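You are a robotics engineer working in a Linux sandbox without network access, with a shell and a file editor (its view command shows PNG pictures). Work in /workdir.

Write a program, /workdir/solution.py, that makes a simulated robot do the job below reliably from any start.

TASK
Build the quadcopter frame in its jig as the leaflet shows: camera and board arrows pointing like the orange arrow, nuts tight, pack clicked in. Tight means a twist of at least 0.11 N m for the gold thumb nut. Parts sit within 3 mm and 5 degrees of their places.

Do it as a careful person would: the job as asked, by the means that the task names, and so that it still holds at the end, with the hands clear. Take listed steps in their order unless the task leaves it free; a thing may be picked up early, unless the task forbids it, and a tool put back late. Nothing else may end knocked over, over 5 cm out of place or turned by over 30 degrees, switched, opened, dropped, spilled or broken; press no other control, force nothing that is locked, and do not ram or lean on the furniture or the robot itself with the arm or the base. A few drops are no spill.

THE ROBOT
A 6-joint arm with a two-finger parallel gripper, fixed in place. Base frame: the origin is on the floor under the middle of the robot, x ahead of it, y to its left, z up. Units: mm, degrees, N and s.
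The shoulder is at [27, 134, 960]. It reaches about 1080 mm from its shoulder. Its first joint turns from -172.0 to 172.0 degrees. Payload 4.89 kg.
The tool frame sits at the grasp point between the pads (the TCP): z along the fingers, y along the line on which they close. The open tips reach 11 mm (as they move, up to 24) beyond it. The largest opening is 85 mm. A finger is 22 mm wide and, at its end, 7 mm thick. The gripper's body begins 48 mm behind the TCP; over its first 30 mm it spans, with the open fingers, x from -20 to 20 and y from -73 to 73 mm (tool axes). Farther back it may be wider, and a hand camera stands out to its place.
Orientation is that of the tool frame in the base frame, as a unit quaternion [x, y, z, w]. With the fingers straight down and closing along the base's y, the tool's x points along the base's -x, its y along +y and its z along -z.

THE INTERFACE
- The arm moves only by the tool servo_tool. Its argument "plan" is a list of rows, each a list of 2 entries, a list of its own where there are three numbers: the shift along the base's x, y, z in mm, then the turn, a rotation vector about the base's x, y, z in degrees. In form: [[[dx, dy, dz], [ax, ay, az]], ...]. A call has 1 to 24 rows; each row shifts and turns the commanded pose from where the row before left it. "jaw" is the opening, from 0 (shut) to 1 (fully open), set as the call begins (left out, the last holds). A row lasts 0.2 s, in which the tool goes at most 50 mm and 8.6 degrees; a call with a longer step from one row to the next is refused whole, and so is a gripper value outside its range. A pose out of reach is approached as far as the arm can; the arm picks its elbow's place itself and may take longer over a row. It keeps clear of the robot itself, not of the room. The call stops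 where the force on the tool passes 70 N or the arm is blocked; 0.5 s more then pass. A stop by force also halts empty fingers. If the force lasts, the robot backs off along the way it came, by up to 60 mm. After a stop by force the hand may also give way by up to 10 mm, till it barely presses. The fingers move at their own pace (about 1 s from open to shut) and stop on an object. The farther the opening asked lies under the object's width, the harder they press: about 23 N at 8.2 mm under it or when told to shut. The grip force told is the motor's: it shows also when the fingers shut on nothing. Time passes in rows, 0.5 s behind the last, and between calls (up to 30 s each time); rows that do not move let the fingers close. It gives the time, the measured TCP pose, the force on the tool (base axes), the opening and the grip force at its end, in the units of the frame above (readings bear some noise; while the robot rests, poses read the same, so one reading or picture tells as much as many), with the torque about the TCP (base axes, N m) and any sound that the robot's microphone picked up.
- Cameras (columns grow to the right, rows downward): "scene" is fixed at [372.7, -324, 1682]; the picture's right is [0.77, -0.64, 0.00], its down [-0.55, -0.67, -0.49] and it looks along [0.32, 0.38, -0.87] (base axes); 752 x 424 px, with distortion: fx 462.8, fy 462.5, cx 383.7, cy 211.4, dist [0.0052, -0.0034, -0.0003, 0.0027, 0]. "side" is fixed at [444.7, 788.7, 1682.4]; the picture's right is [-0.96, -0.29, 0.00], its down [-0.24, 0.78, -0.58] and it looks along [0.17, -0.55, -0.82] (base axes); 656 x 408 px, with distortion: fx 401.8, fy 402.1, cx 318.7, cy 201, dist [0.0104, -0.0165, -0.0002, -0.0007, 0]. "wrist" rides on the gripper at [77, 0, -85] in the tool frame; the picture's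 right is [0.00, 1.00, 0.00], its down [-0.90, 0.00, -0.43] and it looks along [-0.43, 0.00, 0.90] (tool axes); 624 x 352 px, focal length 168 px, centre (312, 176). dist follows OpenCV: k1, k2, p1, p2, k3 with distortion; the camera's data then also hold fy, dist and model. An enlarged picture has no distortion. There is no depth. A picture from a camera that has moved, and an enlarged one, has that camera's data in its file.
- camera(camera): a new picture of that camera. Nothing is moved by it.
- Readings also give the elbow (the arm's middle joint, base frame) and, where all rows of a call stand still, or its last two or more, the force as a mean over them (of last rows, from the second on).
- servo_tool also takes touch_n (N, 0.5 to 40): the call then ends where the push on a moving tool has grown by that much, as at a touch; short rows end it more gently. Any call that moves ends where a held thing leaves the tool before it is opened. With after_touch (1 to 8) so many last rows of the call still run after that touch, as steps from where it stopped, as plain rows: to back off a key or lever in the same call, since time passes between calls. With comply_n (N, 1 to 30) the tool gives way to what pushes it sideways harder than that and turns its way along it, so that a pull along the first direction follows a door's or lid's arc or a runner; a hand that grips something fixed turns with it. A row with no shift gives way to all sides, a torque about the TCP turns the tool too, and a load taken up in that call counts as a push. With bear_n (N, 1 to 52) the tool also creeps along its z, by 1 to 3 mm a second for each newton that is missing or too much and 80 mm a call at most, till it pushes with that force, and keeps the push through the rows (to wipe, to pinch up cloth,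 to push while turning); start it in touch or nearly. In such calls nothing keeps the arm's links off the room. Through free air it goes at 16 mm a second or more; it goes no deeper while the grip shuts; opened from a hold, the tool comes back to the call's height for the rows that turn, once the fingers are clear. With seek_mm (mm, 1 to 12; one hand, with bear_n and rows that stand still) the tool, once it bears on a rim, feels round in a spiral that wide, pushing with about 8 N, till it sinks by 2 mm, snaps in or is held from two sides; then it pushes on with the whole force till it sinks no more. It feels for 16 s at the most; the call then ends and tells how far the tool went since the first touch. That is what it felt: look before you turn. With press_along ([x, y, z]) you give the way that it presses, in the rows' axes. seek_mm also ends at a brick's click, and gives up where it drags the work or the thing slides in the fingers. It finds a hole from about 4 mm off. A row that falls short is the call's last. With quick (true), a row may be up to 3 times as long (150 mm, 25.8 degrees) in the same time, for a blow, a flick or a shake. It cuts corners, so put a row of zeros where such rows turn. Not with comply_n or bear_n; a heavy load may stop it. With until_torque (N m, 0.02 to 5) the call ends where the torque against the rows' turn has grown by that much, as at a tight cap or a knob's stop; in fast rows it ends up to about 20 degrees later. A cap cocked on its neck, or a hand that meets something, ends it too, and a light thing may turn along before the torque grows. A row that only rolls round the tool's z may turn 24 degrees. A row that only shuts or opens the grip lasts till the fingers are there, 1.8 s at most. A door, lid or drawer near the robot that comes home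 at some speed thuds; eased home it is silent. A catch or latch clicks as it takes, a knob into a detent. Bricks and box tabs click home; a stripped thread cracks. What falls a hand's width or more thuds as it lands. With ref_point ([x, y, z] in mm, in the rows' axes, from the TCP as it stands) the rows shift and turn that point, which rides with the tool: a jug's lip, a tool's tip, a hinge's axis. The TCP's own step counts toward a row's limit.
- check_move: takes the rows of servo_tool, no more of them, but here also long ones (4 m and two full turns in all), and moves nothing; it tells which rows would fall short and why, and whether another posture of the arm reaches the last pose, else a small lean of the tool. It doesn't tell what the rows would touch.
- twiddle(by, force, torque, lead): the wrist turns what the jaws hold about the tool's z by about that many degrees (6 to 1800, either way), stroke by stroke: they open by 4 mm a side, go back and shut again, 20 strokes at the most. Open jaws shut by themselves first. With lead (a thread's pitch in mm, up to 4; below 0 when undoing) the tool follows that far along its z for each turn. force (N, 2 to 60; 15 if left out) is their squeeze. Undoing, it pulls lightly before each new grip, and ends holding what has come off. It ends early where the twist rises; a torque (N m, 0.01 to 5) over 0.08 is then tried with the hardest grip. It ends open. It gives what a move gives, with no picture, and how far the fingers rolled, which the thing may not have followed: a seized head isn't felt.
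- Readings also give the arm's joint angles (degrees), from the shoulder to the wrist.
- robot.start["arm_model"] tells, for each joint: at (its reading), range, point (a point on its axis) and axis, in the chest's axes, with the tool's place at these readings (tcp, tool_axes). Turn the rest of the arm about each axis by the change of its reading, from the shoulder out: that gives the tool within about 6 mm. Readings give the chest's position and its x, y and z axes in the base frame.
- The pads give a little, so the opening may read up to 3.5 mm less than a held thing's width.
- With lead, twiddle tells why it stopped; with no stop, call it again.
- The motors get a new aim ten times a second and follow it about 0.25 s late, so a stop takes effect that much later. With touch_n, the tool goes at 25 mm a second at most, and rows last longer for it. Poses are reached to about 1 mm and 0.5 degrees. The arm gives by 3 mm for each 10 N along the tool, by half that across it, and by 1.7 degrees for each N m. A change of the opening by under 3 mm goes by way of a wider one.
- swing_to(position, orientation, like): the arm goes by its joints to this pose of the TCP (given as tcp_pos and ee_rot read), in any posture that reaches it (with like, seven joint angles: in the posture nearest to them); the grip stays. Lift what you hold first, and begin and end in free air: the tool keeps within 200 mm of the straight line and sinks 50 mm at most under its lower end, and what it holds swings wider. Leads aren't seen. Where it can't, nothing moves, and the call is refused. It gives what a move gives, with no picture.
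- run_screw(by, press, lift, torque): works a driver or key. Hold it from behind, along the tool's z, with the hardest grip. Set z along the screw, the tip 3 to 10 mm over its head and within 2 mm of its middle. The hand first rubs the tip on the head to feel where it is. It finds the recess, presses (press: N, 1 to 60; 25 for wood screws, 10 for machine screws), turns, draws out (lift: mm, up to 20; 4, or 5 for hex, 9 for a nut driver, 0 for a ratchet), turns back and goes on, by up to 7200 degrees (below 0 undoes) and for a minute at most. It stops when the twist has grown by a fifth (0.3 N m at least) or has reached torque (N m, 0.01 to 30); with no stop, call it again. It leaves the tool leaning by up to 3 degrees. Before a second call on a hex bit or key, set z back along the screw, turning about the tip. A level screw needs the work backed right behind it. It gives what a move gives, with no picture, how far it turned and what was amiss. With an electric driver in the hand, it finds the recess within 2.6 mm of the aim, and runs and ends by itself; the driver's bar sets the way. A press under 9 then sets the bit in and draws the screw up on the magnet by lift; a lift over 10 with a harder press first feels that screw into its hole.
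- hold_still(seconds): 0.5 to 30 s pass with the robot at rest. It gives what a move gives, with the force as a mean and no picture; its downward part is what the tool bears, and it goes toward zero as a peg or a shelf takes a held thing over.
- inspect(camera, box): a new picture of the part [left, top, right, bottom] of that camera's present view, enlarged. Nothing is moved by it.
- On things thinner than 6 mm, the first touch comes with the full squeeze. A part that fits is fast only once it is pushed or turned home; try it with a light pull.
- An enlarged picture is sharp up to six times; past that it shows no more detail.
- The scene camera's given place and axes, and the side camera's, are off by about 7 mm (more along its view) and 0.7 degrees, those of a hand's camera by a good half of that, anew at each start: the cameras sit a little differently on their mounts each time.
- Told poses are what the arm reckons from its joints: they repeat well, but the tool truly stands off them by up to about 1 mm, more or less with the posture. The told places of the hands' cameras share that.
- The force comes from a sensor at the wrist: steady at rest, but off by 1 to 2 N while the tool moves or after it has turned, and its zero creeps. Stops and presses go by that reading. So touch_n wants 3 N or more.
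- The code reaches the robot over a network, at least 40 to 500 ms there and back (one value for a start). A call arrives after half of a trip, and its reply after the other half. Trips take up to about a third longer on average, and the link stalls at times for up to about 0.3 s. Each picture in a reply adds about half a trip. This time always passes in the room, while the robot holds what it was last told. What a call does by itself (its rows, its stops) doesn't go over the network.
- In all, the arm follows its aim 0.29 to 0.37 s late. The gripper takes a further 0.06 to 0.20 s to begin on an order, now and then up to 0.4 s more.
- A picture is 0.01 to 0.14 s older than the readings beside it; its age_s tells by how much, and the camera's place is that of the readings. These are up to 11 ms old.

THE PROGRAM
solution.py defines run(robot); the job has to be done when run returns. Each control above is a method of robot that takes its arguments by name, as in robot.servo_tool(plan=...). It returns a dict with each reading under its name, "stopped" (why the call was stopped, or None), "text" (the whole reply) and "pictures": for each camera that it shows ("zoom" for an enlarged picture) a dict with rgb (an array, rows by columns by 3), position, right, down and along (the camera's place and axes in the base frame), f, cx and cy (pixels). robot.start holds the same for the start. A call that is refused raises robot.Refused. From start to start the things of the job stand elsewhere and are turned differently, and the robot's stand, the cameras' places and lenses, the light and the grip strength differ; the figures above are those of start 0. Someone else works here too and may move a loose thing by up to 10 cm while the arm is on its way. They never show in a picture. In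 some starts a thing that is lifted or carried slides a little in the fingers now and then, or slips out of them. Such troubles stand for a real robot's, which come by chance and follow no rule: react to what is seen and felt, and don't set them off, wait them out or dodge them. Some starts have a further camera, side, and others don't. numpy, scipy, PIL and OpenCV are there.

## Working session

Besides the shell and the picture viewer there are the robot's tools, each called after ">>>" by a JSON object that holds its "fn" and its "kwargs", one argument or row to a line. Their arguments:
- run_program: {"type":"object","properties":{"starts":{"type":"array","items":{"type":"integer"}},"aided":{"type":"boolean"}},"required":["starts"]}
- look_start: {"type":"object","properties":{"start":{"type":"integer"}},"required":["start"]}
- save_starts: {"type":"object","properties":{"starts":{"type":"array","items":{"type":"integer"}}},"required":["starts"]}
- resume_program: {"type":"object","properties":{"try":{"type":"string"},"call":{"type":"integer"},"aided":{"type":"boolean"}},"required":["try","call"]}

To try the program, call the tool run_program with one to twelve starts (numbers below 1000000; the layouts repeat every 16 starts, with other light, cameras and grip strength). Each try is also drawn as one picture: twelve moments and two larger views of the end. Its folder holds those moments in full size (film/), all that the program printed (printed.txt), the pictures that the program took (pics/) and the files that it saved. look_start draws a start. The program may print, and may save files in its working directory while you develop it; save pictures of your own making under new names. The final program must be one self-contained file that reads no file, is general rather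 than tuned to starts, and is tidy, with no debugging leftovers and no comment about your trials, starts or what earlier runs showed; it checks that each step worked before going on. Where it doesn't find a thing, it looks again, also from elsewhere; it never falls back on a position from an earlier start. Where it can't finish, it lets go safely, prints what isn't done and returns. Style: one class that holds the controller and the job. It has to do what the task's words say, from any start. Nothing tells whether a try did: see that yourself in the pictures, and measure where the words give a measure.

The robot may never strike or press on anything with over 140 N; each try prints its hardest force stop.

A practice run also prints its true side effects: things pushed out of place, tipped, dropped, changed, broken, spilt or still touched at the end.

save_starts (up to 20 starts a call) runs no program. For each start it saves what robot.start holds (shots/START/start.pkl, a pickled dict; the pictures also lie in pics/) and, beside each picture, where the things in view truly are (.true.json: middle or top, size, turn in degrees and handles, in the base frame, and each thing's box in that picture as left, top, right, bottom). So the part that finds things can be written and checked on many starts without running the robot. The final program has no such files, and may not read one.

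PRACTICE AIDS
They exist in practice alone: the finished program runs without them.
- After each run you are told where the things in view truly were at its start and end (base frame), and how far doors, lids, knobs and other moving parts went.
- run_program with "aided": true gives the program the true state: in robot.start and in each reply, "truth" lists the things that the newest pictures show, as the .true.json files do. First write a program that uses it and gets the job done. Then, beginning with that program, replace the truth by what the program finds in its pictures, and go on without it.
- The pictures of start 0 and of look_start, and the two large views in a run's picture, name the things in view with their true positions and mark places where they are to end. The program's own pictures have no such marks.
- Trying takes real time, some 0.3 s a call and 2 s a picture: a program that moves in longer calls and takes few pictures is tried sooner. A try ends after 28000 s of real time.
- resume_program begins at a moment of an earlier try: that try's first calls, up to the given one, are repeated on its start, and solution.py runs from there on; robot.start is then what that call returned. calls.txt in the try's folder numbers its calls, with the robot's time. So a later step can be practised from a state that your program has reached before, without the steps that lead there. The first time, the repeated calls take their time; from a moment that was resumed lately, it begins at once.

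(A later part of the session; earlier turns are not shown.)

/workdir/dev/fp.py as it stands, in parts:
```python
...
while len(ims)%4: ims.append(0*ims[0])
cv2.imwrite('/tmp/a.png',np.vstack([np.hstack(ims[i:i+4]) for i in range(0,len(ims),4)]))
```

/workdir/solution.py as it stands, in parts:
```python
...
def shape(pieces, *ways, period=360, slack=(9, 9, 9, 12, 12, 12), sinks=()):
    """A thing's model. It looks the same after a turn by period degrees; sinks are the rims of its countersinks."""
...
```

>>> {"fn": "run_program", "kwargs": {
  "starts": [416,417,418,419,420,421,422,423]
}}

```text
start 416: the program ran to its end; ended at 1719 s after 582 calls; force stops 0; side effects: none; picture: runs/038_start416/film.png
truly, at the start (base frame, mm): studded bottom plate middle [626.0, 173.0, 776.0], turned 11.0 degrees; motor arm middle [786.0, 463.0, 775.0], turned -171.0 degrees; motor arm middle [750.0, 640.0, 759.0], turned -31.0 degrees; motor arm middle [555.0, 306.0, 772.0], turned 167.0 degrees; motor arm middle [830.0, 309.0, 765.0], turned 57.0 degrees; red clamp plate middle [815.0, -52.0, 759.0], turned -90.0 degrees; blue speed controller middle [815.0, -145.0, 759.0], turned 0.0 degrees; green flight controller middle [815.0, -228.0, 759.0], turned 90.0 degrees; purple video board middle [735.0, -228.0, 759.0], turned -90.0 degrees; orange camera mount middle [967.0, -112.0, 756.0], turned 82.0 degrees; blue aerial mount middle [780.0, 44.0, 753.0], turned -146.0 degrees; clip plate middle [536.0, 16.0, 762.0], turned -75.0 degrees; gold thumb nut middle [691.0, -171.0, 751.0], turned 156.0 degrees; gold thumb nut middle [696.0, 45.0, 751.0], turned -105.0 degrees; gold thumb nut middle [562.0, -100.0, 745.0], turned -161.0 degrees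; gold thumb nut middle [899.0, -204.0, 745.0], turned -71.0 degrees
truly, at the end (base frame, mm): studded bottom plate middle [746.0, 149.0, 779.0], turned 90.0 degrees; motor arm middle [793.0, 197.0, 778.0], turned 45.0 degrees; motor arm middle [698.0, 101.0, 778.0], turned -133.0 degrees; motor arm middle [697.0, 197.0, 778.0], turned 136.0 degrees; motor arm middle [794.0, 102.0, 778.0], turned -45.0 degrees; red clamp plate middle [745.0, 150.0, 765.0], turned -90.0 degrees; blue speed controller middle [745.0, 150.0, 771.0], turned -90.0 degrees; green flight controller middle [745.0, 150.0, 779.0], turned -90.0 degrees; purple video board middle [745.0, 150.0, 787.0], turned -90.0 degrees; orange camera mount middle [746.0, 73.0, 775.0], turned -90.0 degrees; blue aerial mount middle [746.0, 247.0, 784.0], turned -90.0 degrees; clip plate middle [746.0, 149.0, 799.0], turned -90.0 degrees; gold thumb nut middle [725.0, 79.0, 800.0], turned 127.0 degrees; gold thumb nut middle [767.0, 219.0, 800.0], turned -11.0 degrees; gold thumb nut middle [725.0, 219.0, 800.0], turned -148.0 degrees; gold thumb nut middle [767.0, 79.0, 800.0], turned -71.0 degrees
The frame is built.

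start 417: the program ran to its end; ended at 1477 s after 464 calls; force stops 0; side effects: none; picture: runs/038_start417/film.png
truly, at the start (base frame, mm): studded bottom plate middle [718.0, 249.0, 779.0], turned -164.0 degrees; motor arm middle [561.0, 172.0, 768.0], turned -50.0 degrees; motor arm middle [745.0, 466.0, 759.0], turned 18.0 degrees; motor arm middle [711.0, 3.0, 765.0], turned -59.0 degrees; motor arm middle [873.0, 319.0, 763.0], turned 121.0 degrees; red clamp plate middle [815.0, -202.0, 759.0], turned -90.0 degrees; blue speed controller middle [815.0, -295.0, 759.0], turned 0.0 degrees; green flight controller middle [815.0, -378.0, 759.0], turned 90.0 degrees; purple video board middle [735.0, -378.0, 759.0], turned -90.0 degrees; orange camera mount middle [662.0, -125.0, 756.0], turned -97.0 degrees; blue aerial mount middle [947.0, -265.0, 749.0], turned 154.0 degrees; clip plate middle [560.0, -168.0, 765.0], turned -97.0 degrees; gold thumb nut middle [860.0, -102.0, 745.0], turned 37.0 degrees; gold thumb nut middle [637.0, -305.0, 751.0], turned -46.0 degrees; gold thumb nut middle [869.0, -23.0, 745.0], turned 65.0 degrees; gold thumb nut middle [557.0, -370.0, 745.0], turned -83.0 degrees
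truly, at the end (base frame, mm): studded bottom plate middle [745.0, 0.0, 779.0], turned 90.0 degrees; motor arm middle [696.0, -47.0, 778.0], turned -136.0 degrees; motor arm middle [793.0, -48.0, 778.0], turned -45.0 degrees; motor arm middle [792.0, 49.0, 778.0], turned 46.0 degrees; motor arm middle [697.0, 48.0, 778.0], turned 135.0 degrees; red clamp plate middle [745.0, 1.0, 765.0], turned -90.0 degrees; blue speed controller middle [745.0, 1.0, 771.0], turned -90.0 degrees; green flight controller middle [745.0, 1.0, 779.0], turned -90.0 degrees; purple video board middle [745.0, 1.0, 787.0], turned -90.0 degrees; orange camera mount middle [745.0, -76.0, 775.0], turned -90.0 degrees; blue aerial mount middle [745.0, 98.0, 784.0], turned -90.0 degrees; clip plate middle [745.0, 0.0, 799.0], turned -90.0 degrees; gold thumb nut middle [724.0, 70.0, 800.0], turned 41.0 degrees; gold thumb nut middle [766.0, -69.0, 800.0], turned -68.0 degrees; gold thumb nut middle [766.0, 71.0, 800.0], turned 34.0 degrees; gold thumb nut middle [724.0, -70.0, 800.0], turned -70.0 degrees
The frame is built.

start 418: the program ran to its end; ended at 1594 s after 498 calls; force stops 0; side effects: none; picture: runs/038_start418/film.png
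truly, at the start (base frame, mm): studded bottom plate middle [567.0, 252.0, 767.0], turned -94.0 degrees; motor arm middle [709.0, 452.0, 779.0], turned -23.0 degrees; motor arm middle [858.0, 349.0, 765.0], turned 146.0 degrees; motor arm middle [787.0, 45.0, 765.0], turned 75.0 degrees; motor arm middle [780.0, 194.0, 772.0], turned -73.0 degrees; red clamp plate middle [815.0, -152.0, 759.0], turned -90.0 degrees; blue speed controller middle [815.0, -245.0, 759.0], turned 0.0 degrees; green flight controller middle [815.0, -328.0, 759.0], turned 90.0 degrees; purple video board middle [735.0, -328.0, 759.0], turned -90.0 degrees; orange camera mount middle [686.0, -229.0, 762.0], turned 165.0 degrees; blue aerial mount middle [908.0, -276.0, 749.0], turned -37.0 degrees; clip plate middle [578.0, -167.0, 764.0], turned -96.0 degrees; gold thumb nut middle [736.0, -424.0, 745.0], turned 95.0 degrees; gold thumb nut middle [525.0, -410.0, 745.0], turned 43.0 degrees; gold thumb nut middle [709.0, 56.0, 751.0], turned -55.0 degrees; gold thumb nut middle [721.0, -76.0, 745.0], turned -138.0 degrees
truly, at the end (base frame, mm): studded bottom plate middle [745.0, 50.0, 779.0], turned -90.0 degrees; motor arm middle [697.0, 98.0, 778.0], turned 135.0 degrees; motor arm middle [793.0, 98.0, 778.0], turned 44.0 degrees; motor arm middle [698.0, 2.0, 778.0], turned -133.0 degrees; motor arm middle [793.0, 3.0, 778.0], turned -44.0 degrees; red clamp plate middle [745.0, 51.0, 765.0], turned -90.0 degrees; blue speed controller middle [745.0, 51.0, 771.0], turned -90.0 degrees; green flight controller middle [745.0, 51.0, 779.0], turned -90.0 degrees; purple video board middle [745.0, 51.0, 787.0], turned -90.0 degrees; orange camera mount middle [746.0, -26.0, 775.0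], turned -90.0 degrees; blue aerial mount middle [745.0, 148.0, 784.0], turned -90.0 degrees; clip plate middle [745.0, 51.0, 799.0], turned -90.0 degrees; gold thumb nut middle [724.0, 120.0, 800.0], turned 136.0 degrees; gold thumb nut middle [724.0, -20.0, 800.0], turned 69.0 degrees; gold thumb nut middle [766.0, -20.0, 800.0], turned 159.0 degrees; gold thumb nut middle [766.0, 120.0, 800.0], turned -146.0 degrees
The frame is built.

start 419: the program ran to its end; ended at 1630 s after 547 calls; force stops 0; side effects: none; picture: runs/038_start419/film.png
truly, at the start (base frame, mm): studded bottom plate middle [592.0, 217.0, 781.0], turned -105.0 degrees; motor arm middle [871.0, 588.0, 759.0], turned -157.0 degrees; motor arm middle [755.0, 249.0, 751.0], turned -176.0 degrees; motor arm middle [774.0, 517.0, 765.0], turned -2.0 degrees; motor arm middle [786.0, 101.0, 769.0], turned -118.0 degrees; red clamp plate middle [865.0, -102.0, 759.0], turned -90.0 degrees; blue speed controller middle [865.0, -195.0, 759.0], turned 0.0 degrees; green flight controller middle [865.0, -278.0, 759.0], turned 90.0 degrees; purple video board middle [785.0, -278.0, 759.0], turned -90.0 degrees; orange camera mount middle [903.0, 85.0, 756.0], turned -162.0 degrees; blue aerial mount middle [1044.0, -311.0, 749.0], turned -124.0 degrees; clip plate middle [633.0, -24.0, 760.0], turned 90.0 degrees; gold thumb nut middle [764.0, 200.0, 751.0], turned -82.0 degrees; gold thumb nut middle [965.0, -232.0, 745.0], turned -131.0 degrees; gold thumb nut middle [819.0, 5.0, 751.0], turned -109.0 degrees; gold thumb nut middle [729.0, -384.0, 745.0], turned 94.0 degrees
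truly, at the end (base frame, mm): studded bottom plate middle [795.0, 100.0, 779.0], turned -90.0 degrees; motor arm middle [747.0, 148.0, 778.0], turned 135.0 degrees; motor arm middle [747.0, 52.0, 778.0], turned -135.0 degrees; motor arm middle [843.0, 52.0, 778.0], turned -45.0 degrees; motor arm middle [843.0, 148.0, 778.0], turned 44.0 degrees; red clamp plate middle [795.0, 100.0, 765.0], turned -90.0 degrees; blue speed controller middle [795.0, 100.0, 771.0], turned -90.0 degrees; green flight controller middle [795.0, 100.0, 779.0], turned -90.0 degrees; purple video board middle [795.0, 100.0, 787.0], turned -90.0 degrees; orange camera mount middle [795.0, 23.0, 775.0], turned -90.0 degrees; blue aerial mount middle [795.0, 198.0, 784.0], turned -90.0 degrees; clip plate middle [795.0, 100.0, 799.0], turned 90.0 degrees; gold thumb nut middle [816.0, 30.0, 800.0], turned 92.0 degrees; gold thumb nut middle [774.0, 30.0, 800.0], turned -53.0 degrees; gold thumb nut middle [774.0, 170.0, 800.0], turned 111.0 degrees; gold thumb nut middle [816.0, 170.0, 800.0], turned 101.0 degrees
The frame is built.

start 420: the program ran to its end; ended at 1882 s after 563 calls; force stops 0; side effects: none; picture: runs/038_start420/film.png
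truly, at the start (base frame, mm): studded bottom plate middle [664.0, 260.0, 781.0], turned -92.0 degrees; motor arm middle [907.0, 604.0, 759.0], turned 171.0 degrees; motor arm middle [860.0, 436.0, 769.0], turned -171.0 degrees; motor arm middle [876.0, 115.0, 771.0], turned -36.0 degrees; motor arm middle [747.0, 352.0, 764.0], turned -87.0 degrees; red clamp plate middle [915.0, -102.0, 759.0], turned -90.0 degrees; blue speed controller middle [915.0, -195.0, 759.0], turned 0.0 degrees; green flight controller middle [915.0, -278.0, 759.0], turned 90.0 degrees; purple video board middle [835.0, -278.0, 759.0], turned -90.0 degrees; orange camera mount middle [660.0, -228.0, 756.0], turned 155.0 degrees; blue aerial mount middle [650.0, -405.0, 749.0], turned 81.0 degrees; clip plate middle [698.0, 53.0, 760.0], turned -10.0 degrees; gold thumb nut middle [869.0, -341.0, 747.0], turned 6.0 degrees; gold thumb nut middle [652.0, -116.0, 745.0], turned -73.0 degrees; gold thumb nut middle [688.0, -132.0, 745.0], turned -10.0 degrees; gold thumb nut middle [792.0, 116.0, 751.0], turned -114.0 degrees
truly, at the end (base frame, mm): studded bottom plate middle [845.0, 100.0, 779.0], turned -90.0 degrees; motor arm middle [798.0, 149.0, 778.0], turned 133.0 degrees; motor arm middle [798.0, 51.0, 778.0], turned -134.0 degrees; motor arm middle [892.0, 149.0, 778.0], turned 46.0 degrees; motor arm middle [893.0, 53.0, 778.0], turned -44.0 degrees; red clamp plate middle [845.0, 100.0, 765.0], turned -90.0 degrees; blue speed controller middle [845.0, 100.0, 771.0], turned -90.0 degrees; green flight controller middle [845.0, 100.0, 779.0], turned -90.0 degrees; purple video board middle [845.0, 100.0, 787.0], turned -90.0 degrees; orange camera mount middle [845.0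, 24.0, 775.0], turned -90.0 degrees; blue aerial mount middle [846.0, 198.0, 784.0], turned -90.0 degrees; clip plate middle [846.0, 100.0, 799.0], turned 90.0 degrees; gold thumb nut middle [866.0, 170.0, 800.0], turned 130.0 degrees; gold thumb nut middle [866.0, 30.0, 800.0], turned -73.0 degrees; gold thumb nut middle [824.0, 30.0, 800.0], turned -57.0 degrees; gold thumb nut middle [824.0, 170.0, 800.0], turned 129.0 degrees
The frame is built.

start 421: the program ran to its end; ended at 1778 s after 627 calls; force stops 0; side effects: none; picture: runs/038_start421/film.png
truly, at the start (base frame, mm): studded bottom plate middle [617.0, 265.0, 778.0], turned -35.0 degrees; motor arm middle [869.0, 599.0, 766.0], turned 155.0 degrees; motor arm middle [695.0, 566.0, 765.0], turned 41.0 degrees; motor arm middle [867.0, 432.0, 775.0], turned 174.0 degrees; motor arm middle [645.0, 450.0, 763.0], turned 35.0 degrees; red clamp plate middle [865.0, -52.0, 759.0], turned -90.0 degrees; blue speed controller middle [865.0, -145.0, 759.0], turned 0.0 degrees; green flight controller middle [865.0, -228.0, 759.0], turned 90.0 degrees; purple video board middle [785.0, -228.0, 759.0], turned -90.0 degrees; orange camera mount middle [804.0, 263.0, 756.0], turned -87.0 degrees; blue aerial mount middle [600.0, -163.0, 749.0], turned 44.0 degrees; clip plate middle [687.0, 107.0, 763.0], turned 9.0 degrees; gold thumb nut middle [721.0, -237.0, 751.0], turned -91.0 degrees; gold thumb nut middle [707.0, 12.0, 745.0], turned 38.0 degrees; gold thumb nut middle [761.0, -52.0, 751.0], turned 41.0 degrees; yellow clip-in pack middle [971.0, -200.0, 755.0], turned 99.0 degrees
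truly, at the end (base frame, mm): studded bottom plate middle [795.0, 150.0, 779.0], turned 90.0 degrees; motor arm middle [747.0, 197.0, 778.0], turned 135.0 degrees; motor arm middle [843.0, 103.0, 778.0], turned -44.0 degrees; motor arm middle [747.0, 102.0, 778.0], turned -135.0 degrees; motor arm middle [843.0, 198.0, 778.0], turned 45.0 degrees; red clamp plate middle [795.0, 150.0, 765.0], turned -90.0 degrees; blue speed controller middle [795.0, 150.0, 771.0], turned -90.0 degrees; green flight controller middle [795.0, 150.0, 779.0], turned -90.0 degrees; purple video board middle [795.0, 150.0, 787.0], turned -90.0 degrees; orange camera mount middle [795.0, 73.0, 775.0], turned -90.0 degrees; blue aerial mount middle [795.0, 248.0, 784.0], turned -90.0 degrees; clip plate middle [795.0, 150.0, 799.0], turned -90.0 degrees; gold thumb nut middle [774.0, 220.0, 800.0], turned -48.0 degrees; gold thumb nut middle [816.0, 80.0, 800.0], turned 138.0 degrees; gold thumb nut middle [774.0, 80.0, 800.0], turned 44.0 degrees; gold thumb nut middle [816.0, 220.0, 800.0], turned 35.0 degrees
The frame is built.

start 422: the program ran to its end; ended at 1565 s after 522 calls; force stops 0; side effects: none; picture: runs/038_start422/film.png
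truly, at the start (base frame, mm): studded bottom plate middle [760.0, 206.0, 769.0], turned -6.0 degrees; motor arm middle [714.0, 707.0, 759.0], turned 36.0 degrees; motor arm middle [601.0, 409.0, 765.0], turned 115.0 degrees; motor arm middle [835.0, 580.0, 765.0], turned 152.0 degrees; motor arm middle [585.0, 526.0, 763.0], turned 29.0 degrees; red clamp plate middle [815.0, -2.0, 759.0], turned -90.0 degrees; blue speed controller middle [815.0, -95.0, 759.0], turned 0.0 degrees; green flight controller middle [815.0, -178.0, 759.0], turned 90.0 degrees; purple video board middle [735.0, -178.0, 759.0], turned -90.0 degrees; orange camera mount middle [542.0, -142.0, 756.0], turned -23.0 degrees; blue aerial mount middle [682.0, -25.0, 755.0], turned -86.0 degrees; clip plate middle [568.0, 67.0, 762.0], turned 83.0 degrees; gold thumb nut middle [826.0, 318.0, 747.0], turned 2.0 degrees; gold thumb nut middle [592.0, -192.0, 745.0], turned 165.0 degrees; gold thumb nut middle [994.0, -109.0, 745.0], turned -152.0 degrees; gold thumb nut middle [899.0, -174.0, 745.0], turned -1.0 degrees
truly, at the end (base frame, mm): studded bottom plate middle [745.0, 200.0, 779.0], turned -90.0 degrees; motor arm middle [697.0, 247.0, 778.0], turned 135.0 degrees; motor arm middle [793.0, 248.0, 778.0], turned 46.0 degrees; motor arm middle [697.0, 152.0, 778.0], turned -135.0 degrees; motor arm middle [793.0, 152.0, 778.0], turned -45.0 degrees; red clamp plate middle [745.0, 200.0, 765.0], turned -90.0 degrees; blue speed controller middle [745.0, 200.0, 771.0], turned -90.0 degrees; purple video board middle [745.0, 200.0, 787.0], turned -90.0 degrees; orange camera mount middle [745.0, 123.0, 775.0], turned -90.0 degrees; blue aerial mount middle [745.0, 298.0, 784.0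], turned -90.0 degrees; clip plate middle [745.0, 200.0, 799.0], turned 90.0 degrees; gold thumb nut middle [724.0, 130.0, 800.0], turned 113.0 degrees; gold thumb nut middle [724.0, 270.0, 800.0], turned 170.0 degrees; gold thumb nut middle [766.0, 269.0, 800.0], turned -178.0 degrees; gold thumb nut middle [766.0, 129.0, 800.0], turned -10.0 degrees; yellow clip-in pack middle [745.0, 200.0, 810.0], turned -90.0 degrees
The frame is built.

start 423: the program ran to its end; ended at 1625 s after 534 calls; force stops 0; side effects: none; picture: runs/038_start423/film.png
truly, at the start (base frame, mm): studded bottom plate middle [602.0, 186.0, 778.0], turned -166.0 degrees; motor arm middle [749.0, 440.0, 765.0], turned -91.0 degrees; motor arm middle [598.0, 466.0, 762.0], turned -64.0 degrees; motor arm middle [878.0, 218.0, 751.0], turned -82.0 degrees; motor arm middle [812.0, 74.0, 765.0], turned 73.0 degrees; red clamp plate middle [815.0, -102.0, 759.0], turned -90.0 degrees; blue speed controller middle [815.0, -195.0, 759.0], turned 0.0 degrees; green flight controller middle [815.0, -278.0, 759.0], turned 90.0 degrees; purple video board middle [735.0, -278.0, 759.0], turned -90.0 degrees; orange camera mount middle [710.0, -405.0, 756.0], turned -109.0 degrees; blue aerial mount middle [664.0, 47.0, 762.0], turned 79.0 degrees; clip plate middle [547.0, -215.0, 747.0], turned 67.0 degrees; gold thumb nut middle [796.0, -43.0, 748.0], turned 162.0 degrees; gold thumb nut middle [868.0, -26.0, 745.0], turned 107.0 degrees; gold thumb nut middle [679.0, 135.0, 751.0], turned -111.0 degrees; gold thumb nut middle [870.0, 60.0, 745.0], turned -151.0 degrees
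truly, at the end (base frame, mm): studded bottom plate middle [745.0, 100.0, 779.0], turned 90.0 degrees; motor arm middle [793.0, 149.0, 778.0], turned 45.0 degrees; motor arm middle [697.0, 53.0, 778.0], turned -136.0 degrees; motor arm middle [697.0, 148.0, 778.0], turned 136.0 degrees; motor arm middle [793.0, 52.0, 778.0], turned -45.0 degrees; red clamp plate middle [745.0, 100.0, 765.0], turned -90.0 degrees; blue speed controller middle [745.0, 101.0, 771.0], turned -90.0 degrees; green flight controller middle [745.0, 101.0, 779.0], turned -90.0 degrees; purple video board middle [745.0, 101.0, 787.0], turned -90.0 degrees; orange camera mount middle [746.0, 24.0, 775.0], turned -90.0 degrees; blue aerial mount middle [745.0, 199.0, 784.0], turned -90.0 degrees; clip plate middle [745.0, 100.0, 799.0], turned 90.0 degrees; gold thumb nut middle [724.0, 30.0, 800.0], turned 36.0 degrees; gold thumb nut middle [766.0, 171.0, 800.0], turned 77.0 degrees; gold thumb nut middle [766.0, 31.0, 800.0], turned 66.0 degrees; gold thumb nut middle [724.0, 170.0, 800.0], turned -169.0 degrees
The frame is built.
```

>>> {"fn": "run_program", "kwargs": {
  "starts": [424,425]
}}

```text
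start 424: the program ran to its end; ended at 1810 s after 619 calls; force stops 0; side effects: none; picture: runs/039_start424/film.png
truly, at the start (base frame, mm): studded bottom plate middle [591.0, 204.0, 775.0], turned -90.0 degrees; motor arm middle [918.0, 377.0, 763.0], turned 63.0 degrees; motor arm middle [767.0, 57.0, 765.0], turned -64.0 degrees; motor arm middle [799.0, 350.0, 775.0], turned 50.0 degrees; motor arm middle [771.0, 230.0, 766.0], turned -163.0 degrees; red clamp plate middle [865.0, -152.0, 759.0], turned -90.0 degrees; blue speed controller middle [865.0, -245.0, 759.0], turned 0.0 degrees; green flight controller middle [865.0, -328.0, 759.0], turned 90.0 degrees; purple video board middle [785.0, -328.0, 759.0], turned -90.0 degrees; orange camera mount middle [836.0, -439.0, 756.0], turned 42.0 degrees; blue aerial mount middle [786.0, -200.0, 755.0], turned 167.0 degrees; clip plate middle [608.0, -184.0, 759.0], turned 70.0 degrees; gold thumb nut middle [838.0, 33.0, 751.0], turned 112.0 degrees; gold thumb nut middle [712.0, -122.0, 751.0], turned -131.0 degrees; gold thumb nut middle [719.0, -71.0, 747.0], turned -6.0 degrees; gold thumb nut middle [1004.0, -201.0, 745.0], turned 163.0 degrees
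truly, at the end (base frame, mm): studded bottom plate middle [795.0, 50.0, 779.0], turned -90.0 degrees; motor arm middle [747.0, 2.0, 778.0], turned -135.0 degrees; motor arm middle [843.0, 98.0, 778.0], turned 45.0 degrees; motor arm middle [843.0, 2.0, 778.0], turned -45.0 degrees; motor arm middle [747.0, 97.0, 778.0], turned 136.0 degrees; red clamp plate middle [795.0, 50.0, 765.0], turned -90.0 degrees; blue speed controller middle [795.0, 50.0, 771.0], turned -90.0 degrees; green flight controller middle [795.0, 50.0, 779.0], turned -90.0 degrees; purple video board middle [795.0, 50.0, 787.0], turned -90.0 degrees; orange camera mount middle [795.0, -26.0, 775.0], turned -90.0 degrees; blue aerial mount middle [795.0, 148.0, 784.0], turned -90.0 degrees; clip plate middle [795.0, 50.0, 799.0], turned 90.0 degrees; gold thumb nut middle [816.0, -20.0, 800.0], turned 45.0 degrees; gold thumb nut middle [774.0, 120.0, 800.0], turned -135.0 degrees; gold thumb nut middle [774.0, -20.0, 800.0], turned -150.0 degrees; gold thumb nut middle [816.0, 120.0, 800.0], turned 99.0 degrees
The frame is built.

start 425: the program ran to its end; ended at 1807 s after 630 calls; force stops 0; side effects: none; picture: runs/039_start425/film.png
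truly, at the start (base frame, mm): studded bottom plate middle [628.0, 77.0, 777.0], turned -46.0 degrees; motor arm middle [780.0, 539.0, 766.0], turned -142.0 degrees; motor arm middle [605.0, 374.0, 762.0], turned -75.0 degrees; motor arm middle [772.0, 430.0, 778.0], turned 13.0 degrees; motor arm middle [791.0, 127.0, 765.0], turned -10.0 degrees; red clamp plate middle [815.0, -102.0, 759.0], turned -90.0 degrees; blue speed controller middle [815.0, -195.0, 759.0], turned 0.0 degrees; green flight controller middle [815.0, -278.0, 759.0], turned 90.0 degrees; purple video board middle [735.0, -278.0, 759.0], turned -90.0 degrees; orange camera mount middle [711.0, 221.0, 756.0], turned -76.0 degrees; blue aerial mount middle [776.0, 12.0, 753.0], turned -120.0 degrees; clip plate middle [510.0, -179.0, 750.0], turned -80.0 degrees; gold thumb nut middle [873.0, -315.0, 747.0], turned 99.0 degrees; gold thumb nut middle [754.0, -117.0, 751.0], turned 73.0 degrees; gold thumb nut middle [554.0, -195.0, 745.0], turned 102.0 degrees; gold thumb nut middle [637.0, -1.0, 748.0], turned -10.0 degrees
truly, at the end (base frame, mm): studded bottom plate middle [745.0, 100.0, 779.0], turned -90.0 degrees; motor arm middle [696.0, 147.0, 778.0], turned 137.0 degrees; motor arm middle [697.0, 53.0, 778.0], turned -136.0 degrees; motor arm middle [793.0, 148.0, 778.0], turned 44.0 degrees; motor arm middle [794.0, 54.0, 778.0], turned -43.0 degrees; red clamp plate middle [745.0, 101.0, 765.0], turned -90.0 degrees; blue speed controller middle [745.0, 100.0, 771.0], turned -90.0 degrees; green flight controller middle [745.0, 100.0, 779.0], turned -90.0 degrees; purple video board middle [745.0, 100.0, 787.0], turned -90.0 degrees; orange camera mount middle [745.0, 24.0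, 775.0], turned -90.0 degrees; blue aerial mount middle [745.0, 198.0, 784.0], turned -90.0 degrees; clip plate middle [745.0, 100.0, 799.0], turned -90.0 degrees; gold thumb nut middle [724.0, 30.0, 800.0], turned 71.0 degrees; gold thumb nut middle [724.0, 170.0, 800.0], turned 76.0 degrees; gold thumb nut middle [766.0, 30.0, 800.0], turned 99.0 degrees; gold thumb nut middle [766.0, 170.0, 800.0], turned -54.0 degrees
The frame is built.
```

```bash
cd /workdir; cmp solution.py dev/final_v3.py && echo same; python - <<'E'
import glob,cv2,numpy as np
ims=[]
for d in sorted(glob.glob('/workdir/runs/03[89]_*')):
    im=cv2.imread(d+'/film.png'); h,w=im.shape[:2]
    c=im[h-362:h,w//2:].copy(); c=cv2.resize(c,(620,350)); cv2.putText(c,d[-3:],(5,22),0,.8,(0,0,255),2); ims.append(c)
while len(ims)%3: ims.append(0*ims[0])
cv2.imwrite('/tmp/a.png',np.vstack([np.hstack(ims[i:i+3]) for i in range(0,len(ims),3)]))
E
for d in runs/03[89]_*; do echo -n "${d: -3}: twiddles $(grep -c twiddle $d/calls.txt) calls $(wc -l < $d/calls.txt); "; done; echo; grep -n "open(\|import \|print(" solution.py; grep -n -i "start [0-9]\|trial\|debug\|todo" solution.py | head
```

```text
same
416: twiddles 16 calls 582; 417: twiddles 16 calls 464; 418: twiddles 16 calls 498; 419: twiddles 16 calls 547; 420: twiddles 16 calls 563; 421: twiddles 16 calls 627; 422: twiddles 16 calls 522; 423: twiddles 16 calls 534; 424: twiddles 16 calls 619; 425: twiddles 16 calls 630; 
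11:import itertools
12:import math
13:from types import SimpleNamespace
15:import cv2
16:import numpy as np
17:from scipy.ndimage import gaussian_filter, map_coordinates
18:from scipy.spatial import ConvexHull, cKDTree
19:from scipy.spatial.transform import Rotation
1872:            print("The frame is built.")
1874:            print(f"Stopped, as {trouble}. Not fitted:", ", ".join(kind for kind, _, _ in STEPS[self.done:]))
```

View /tmp/a.png

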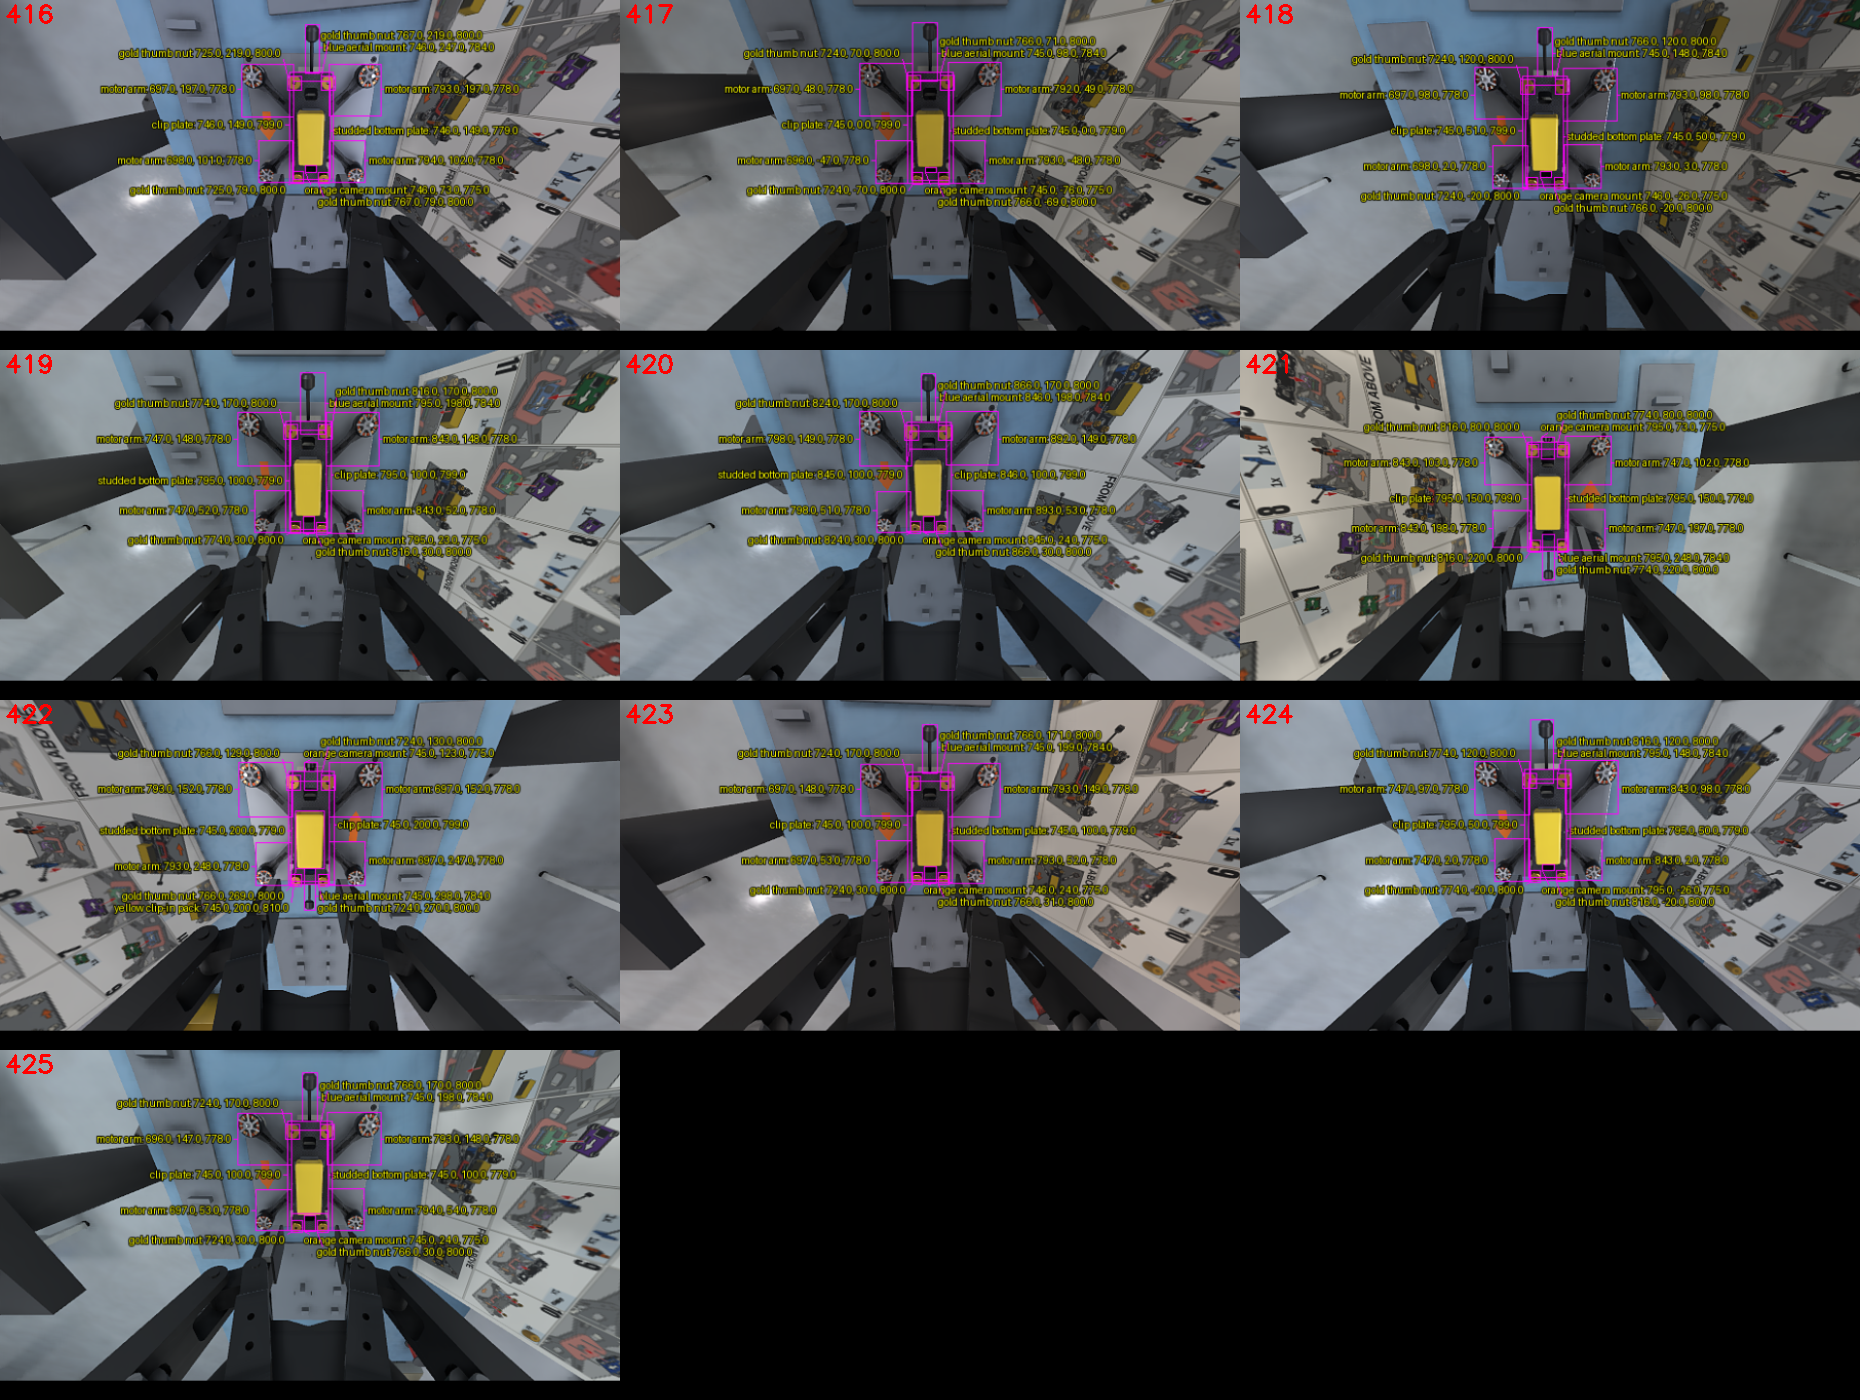

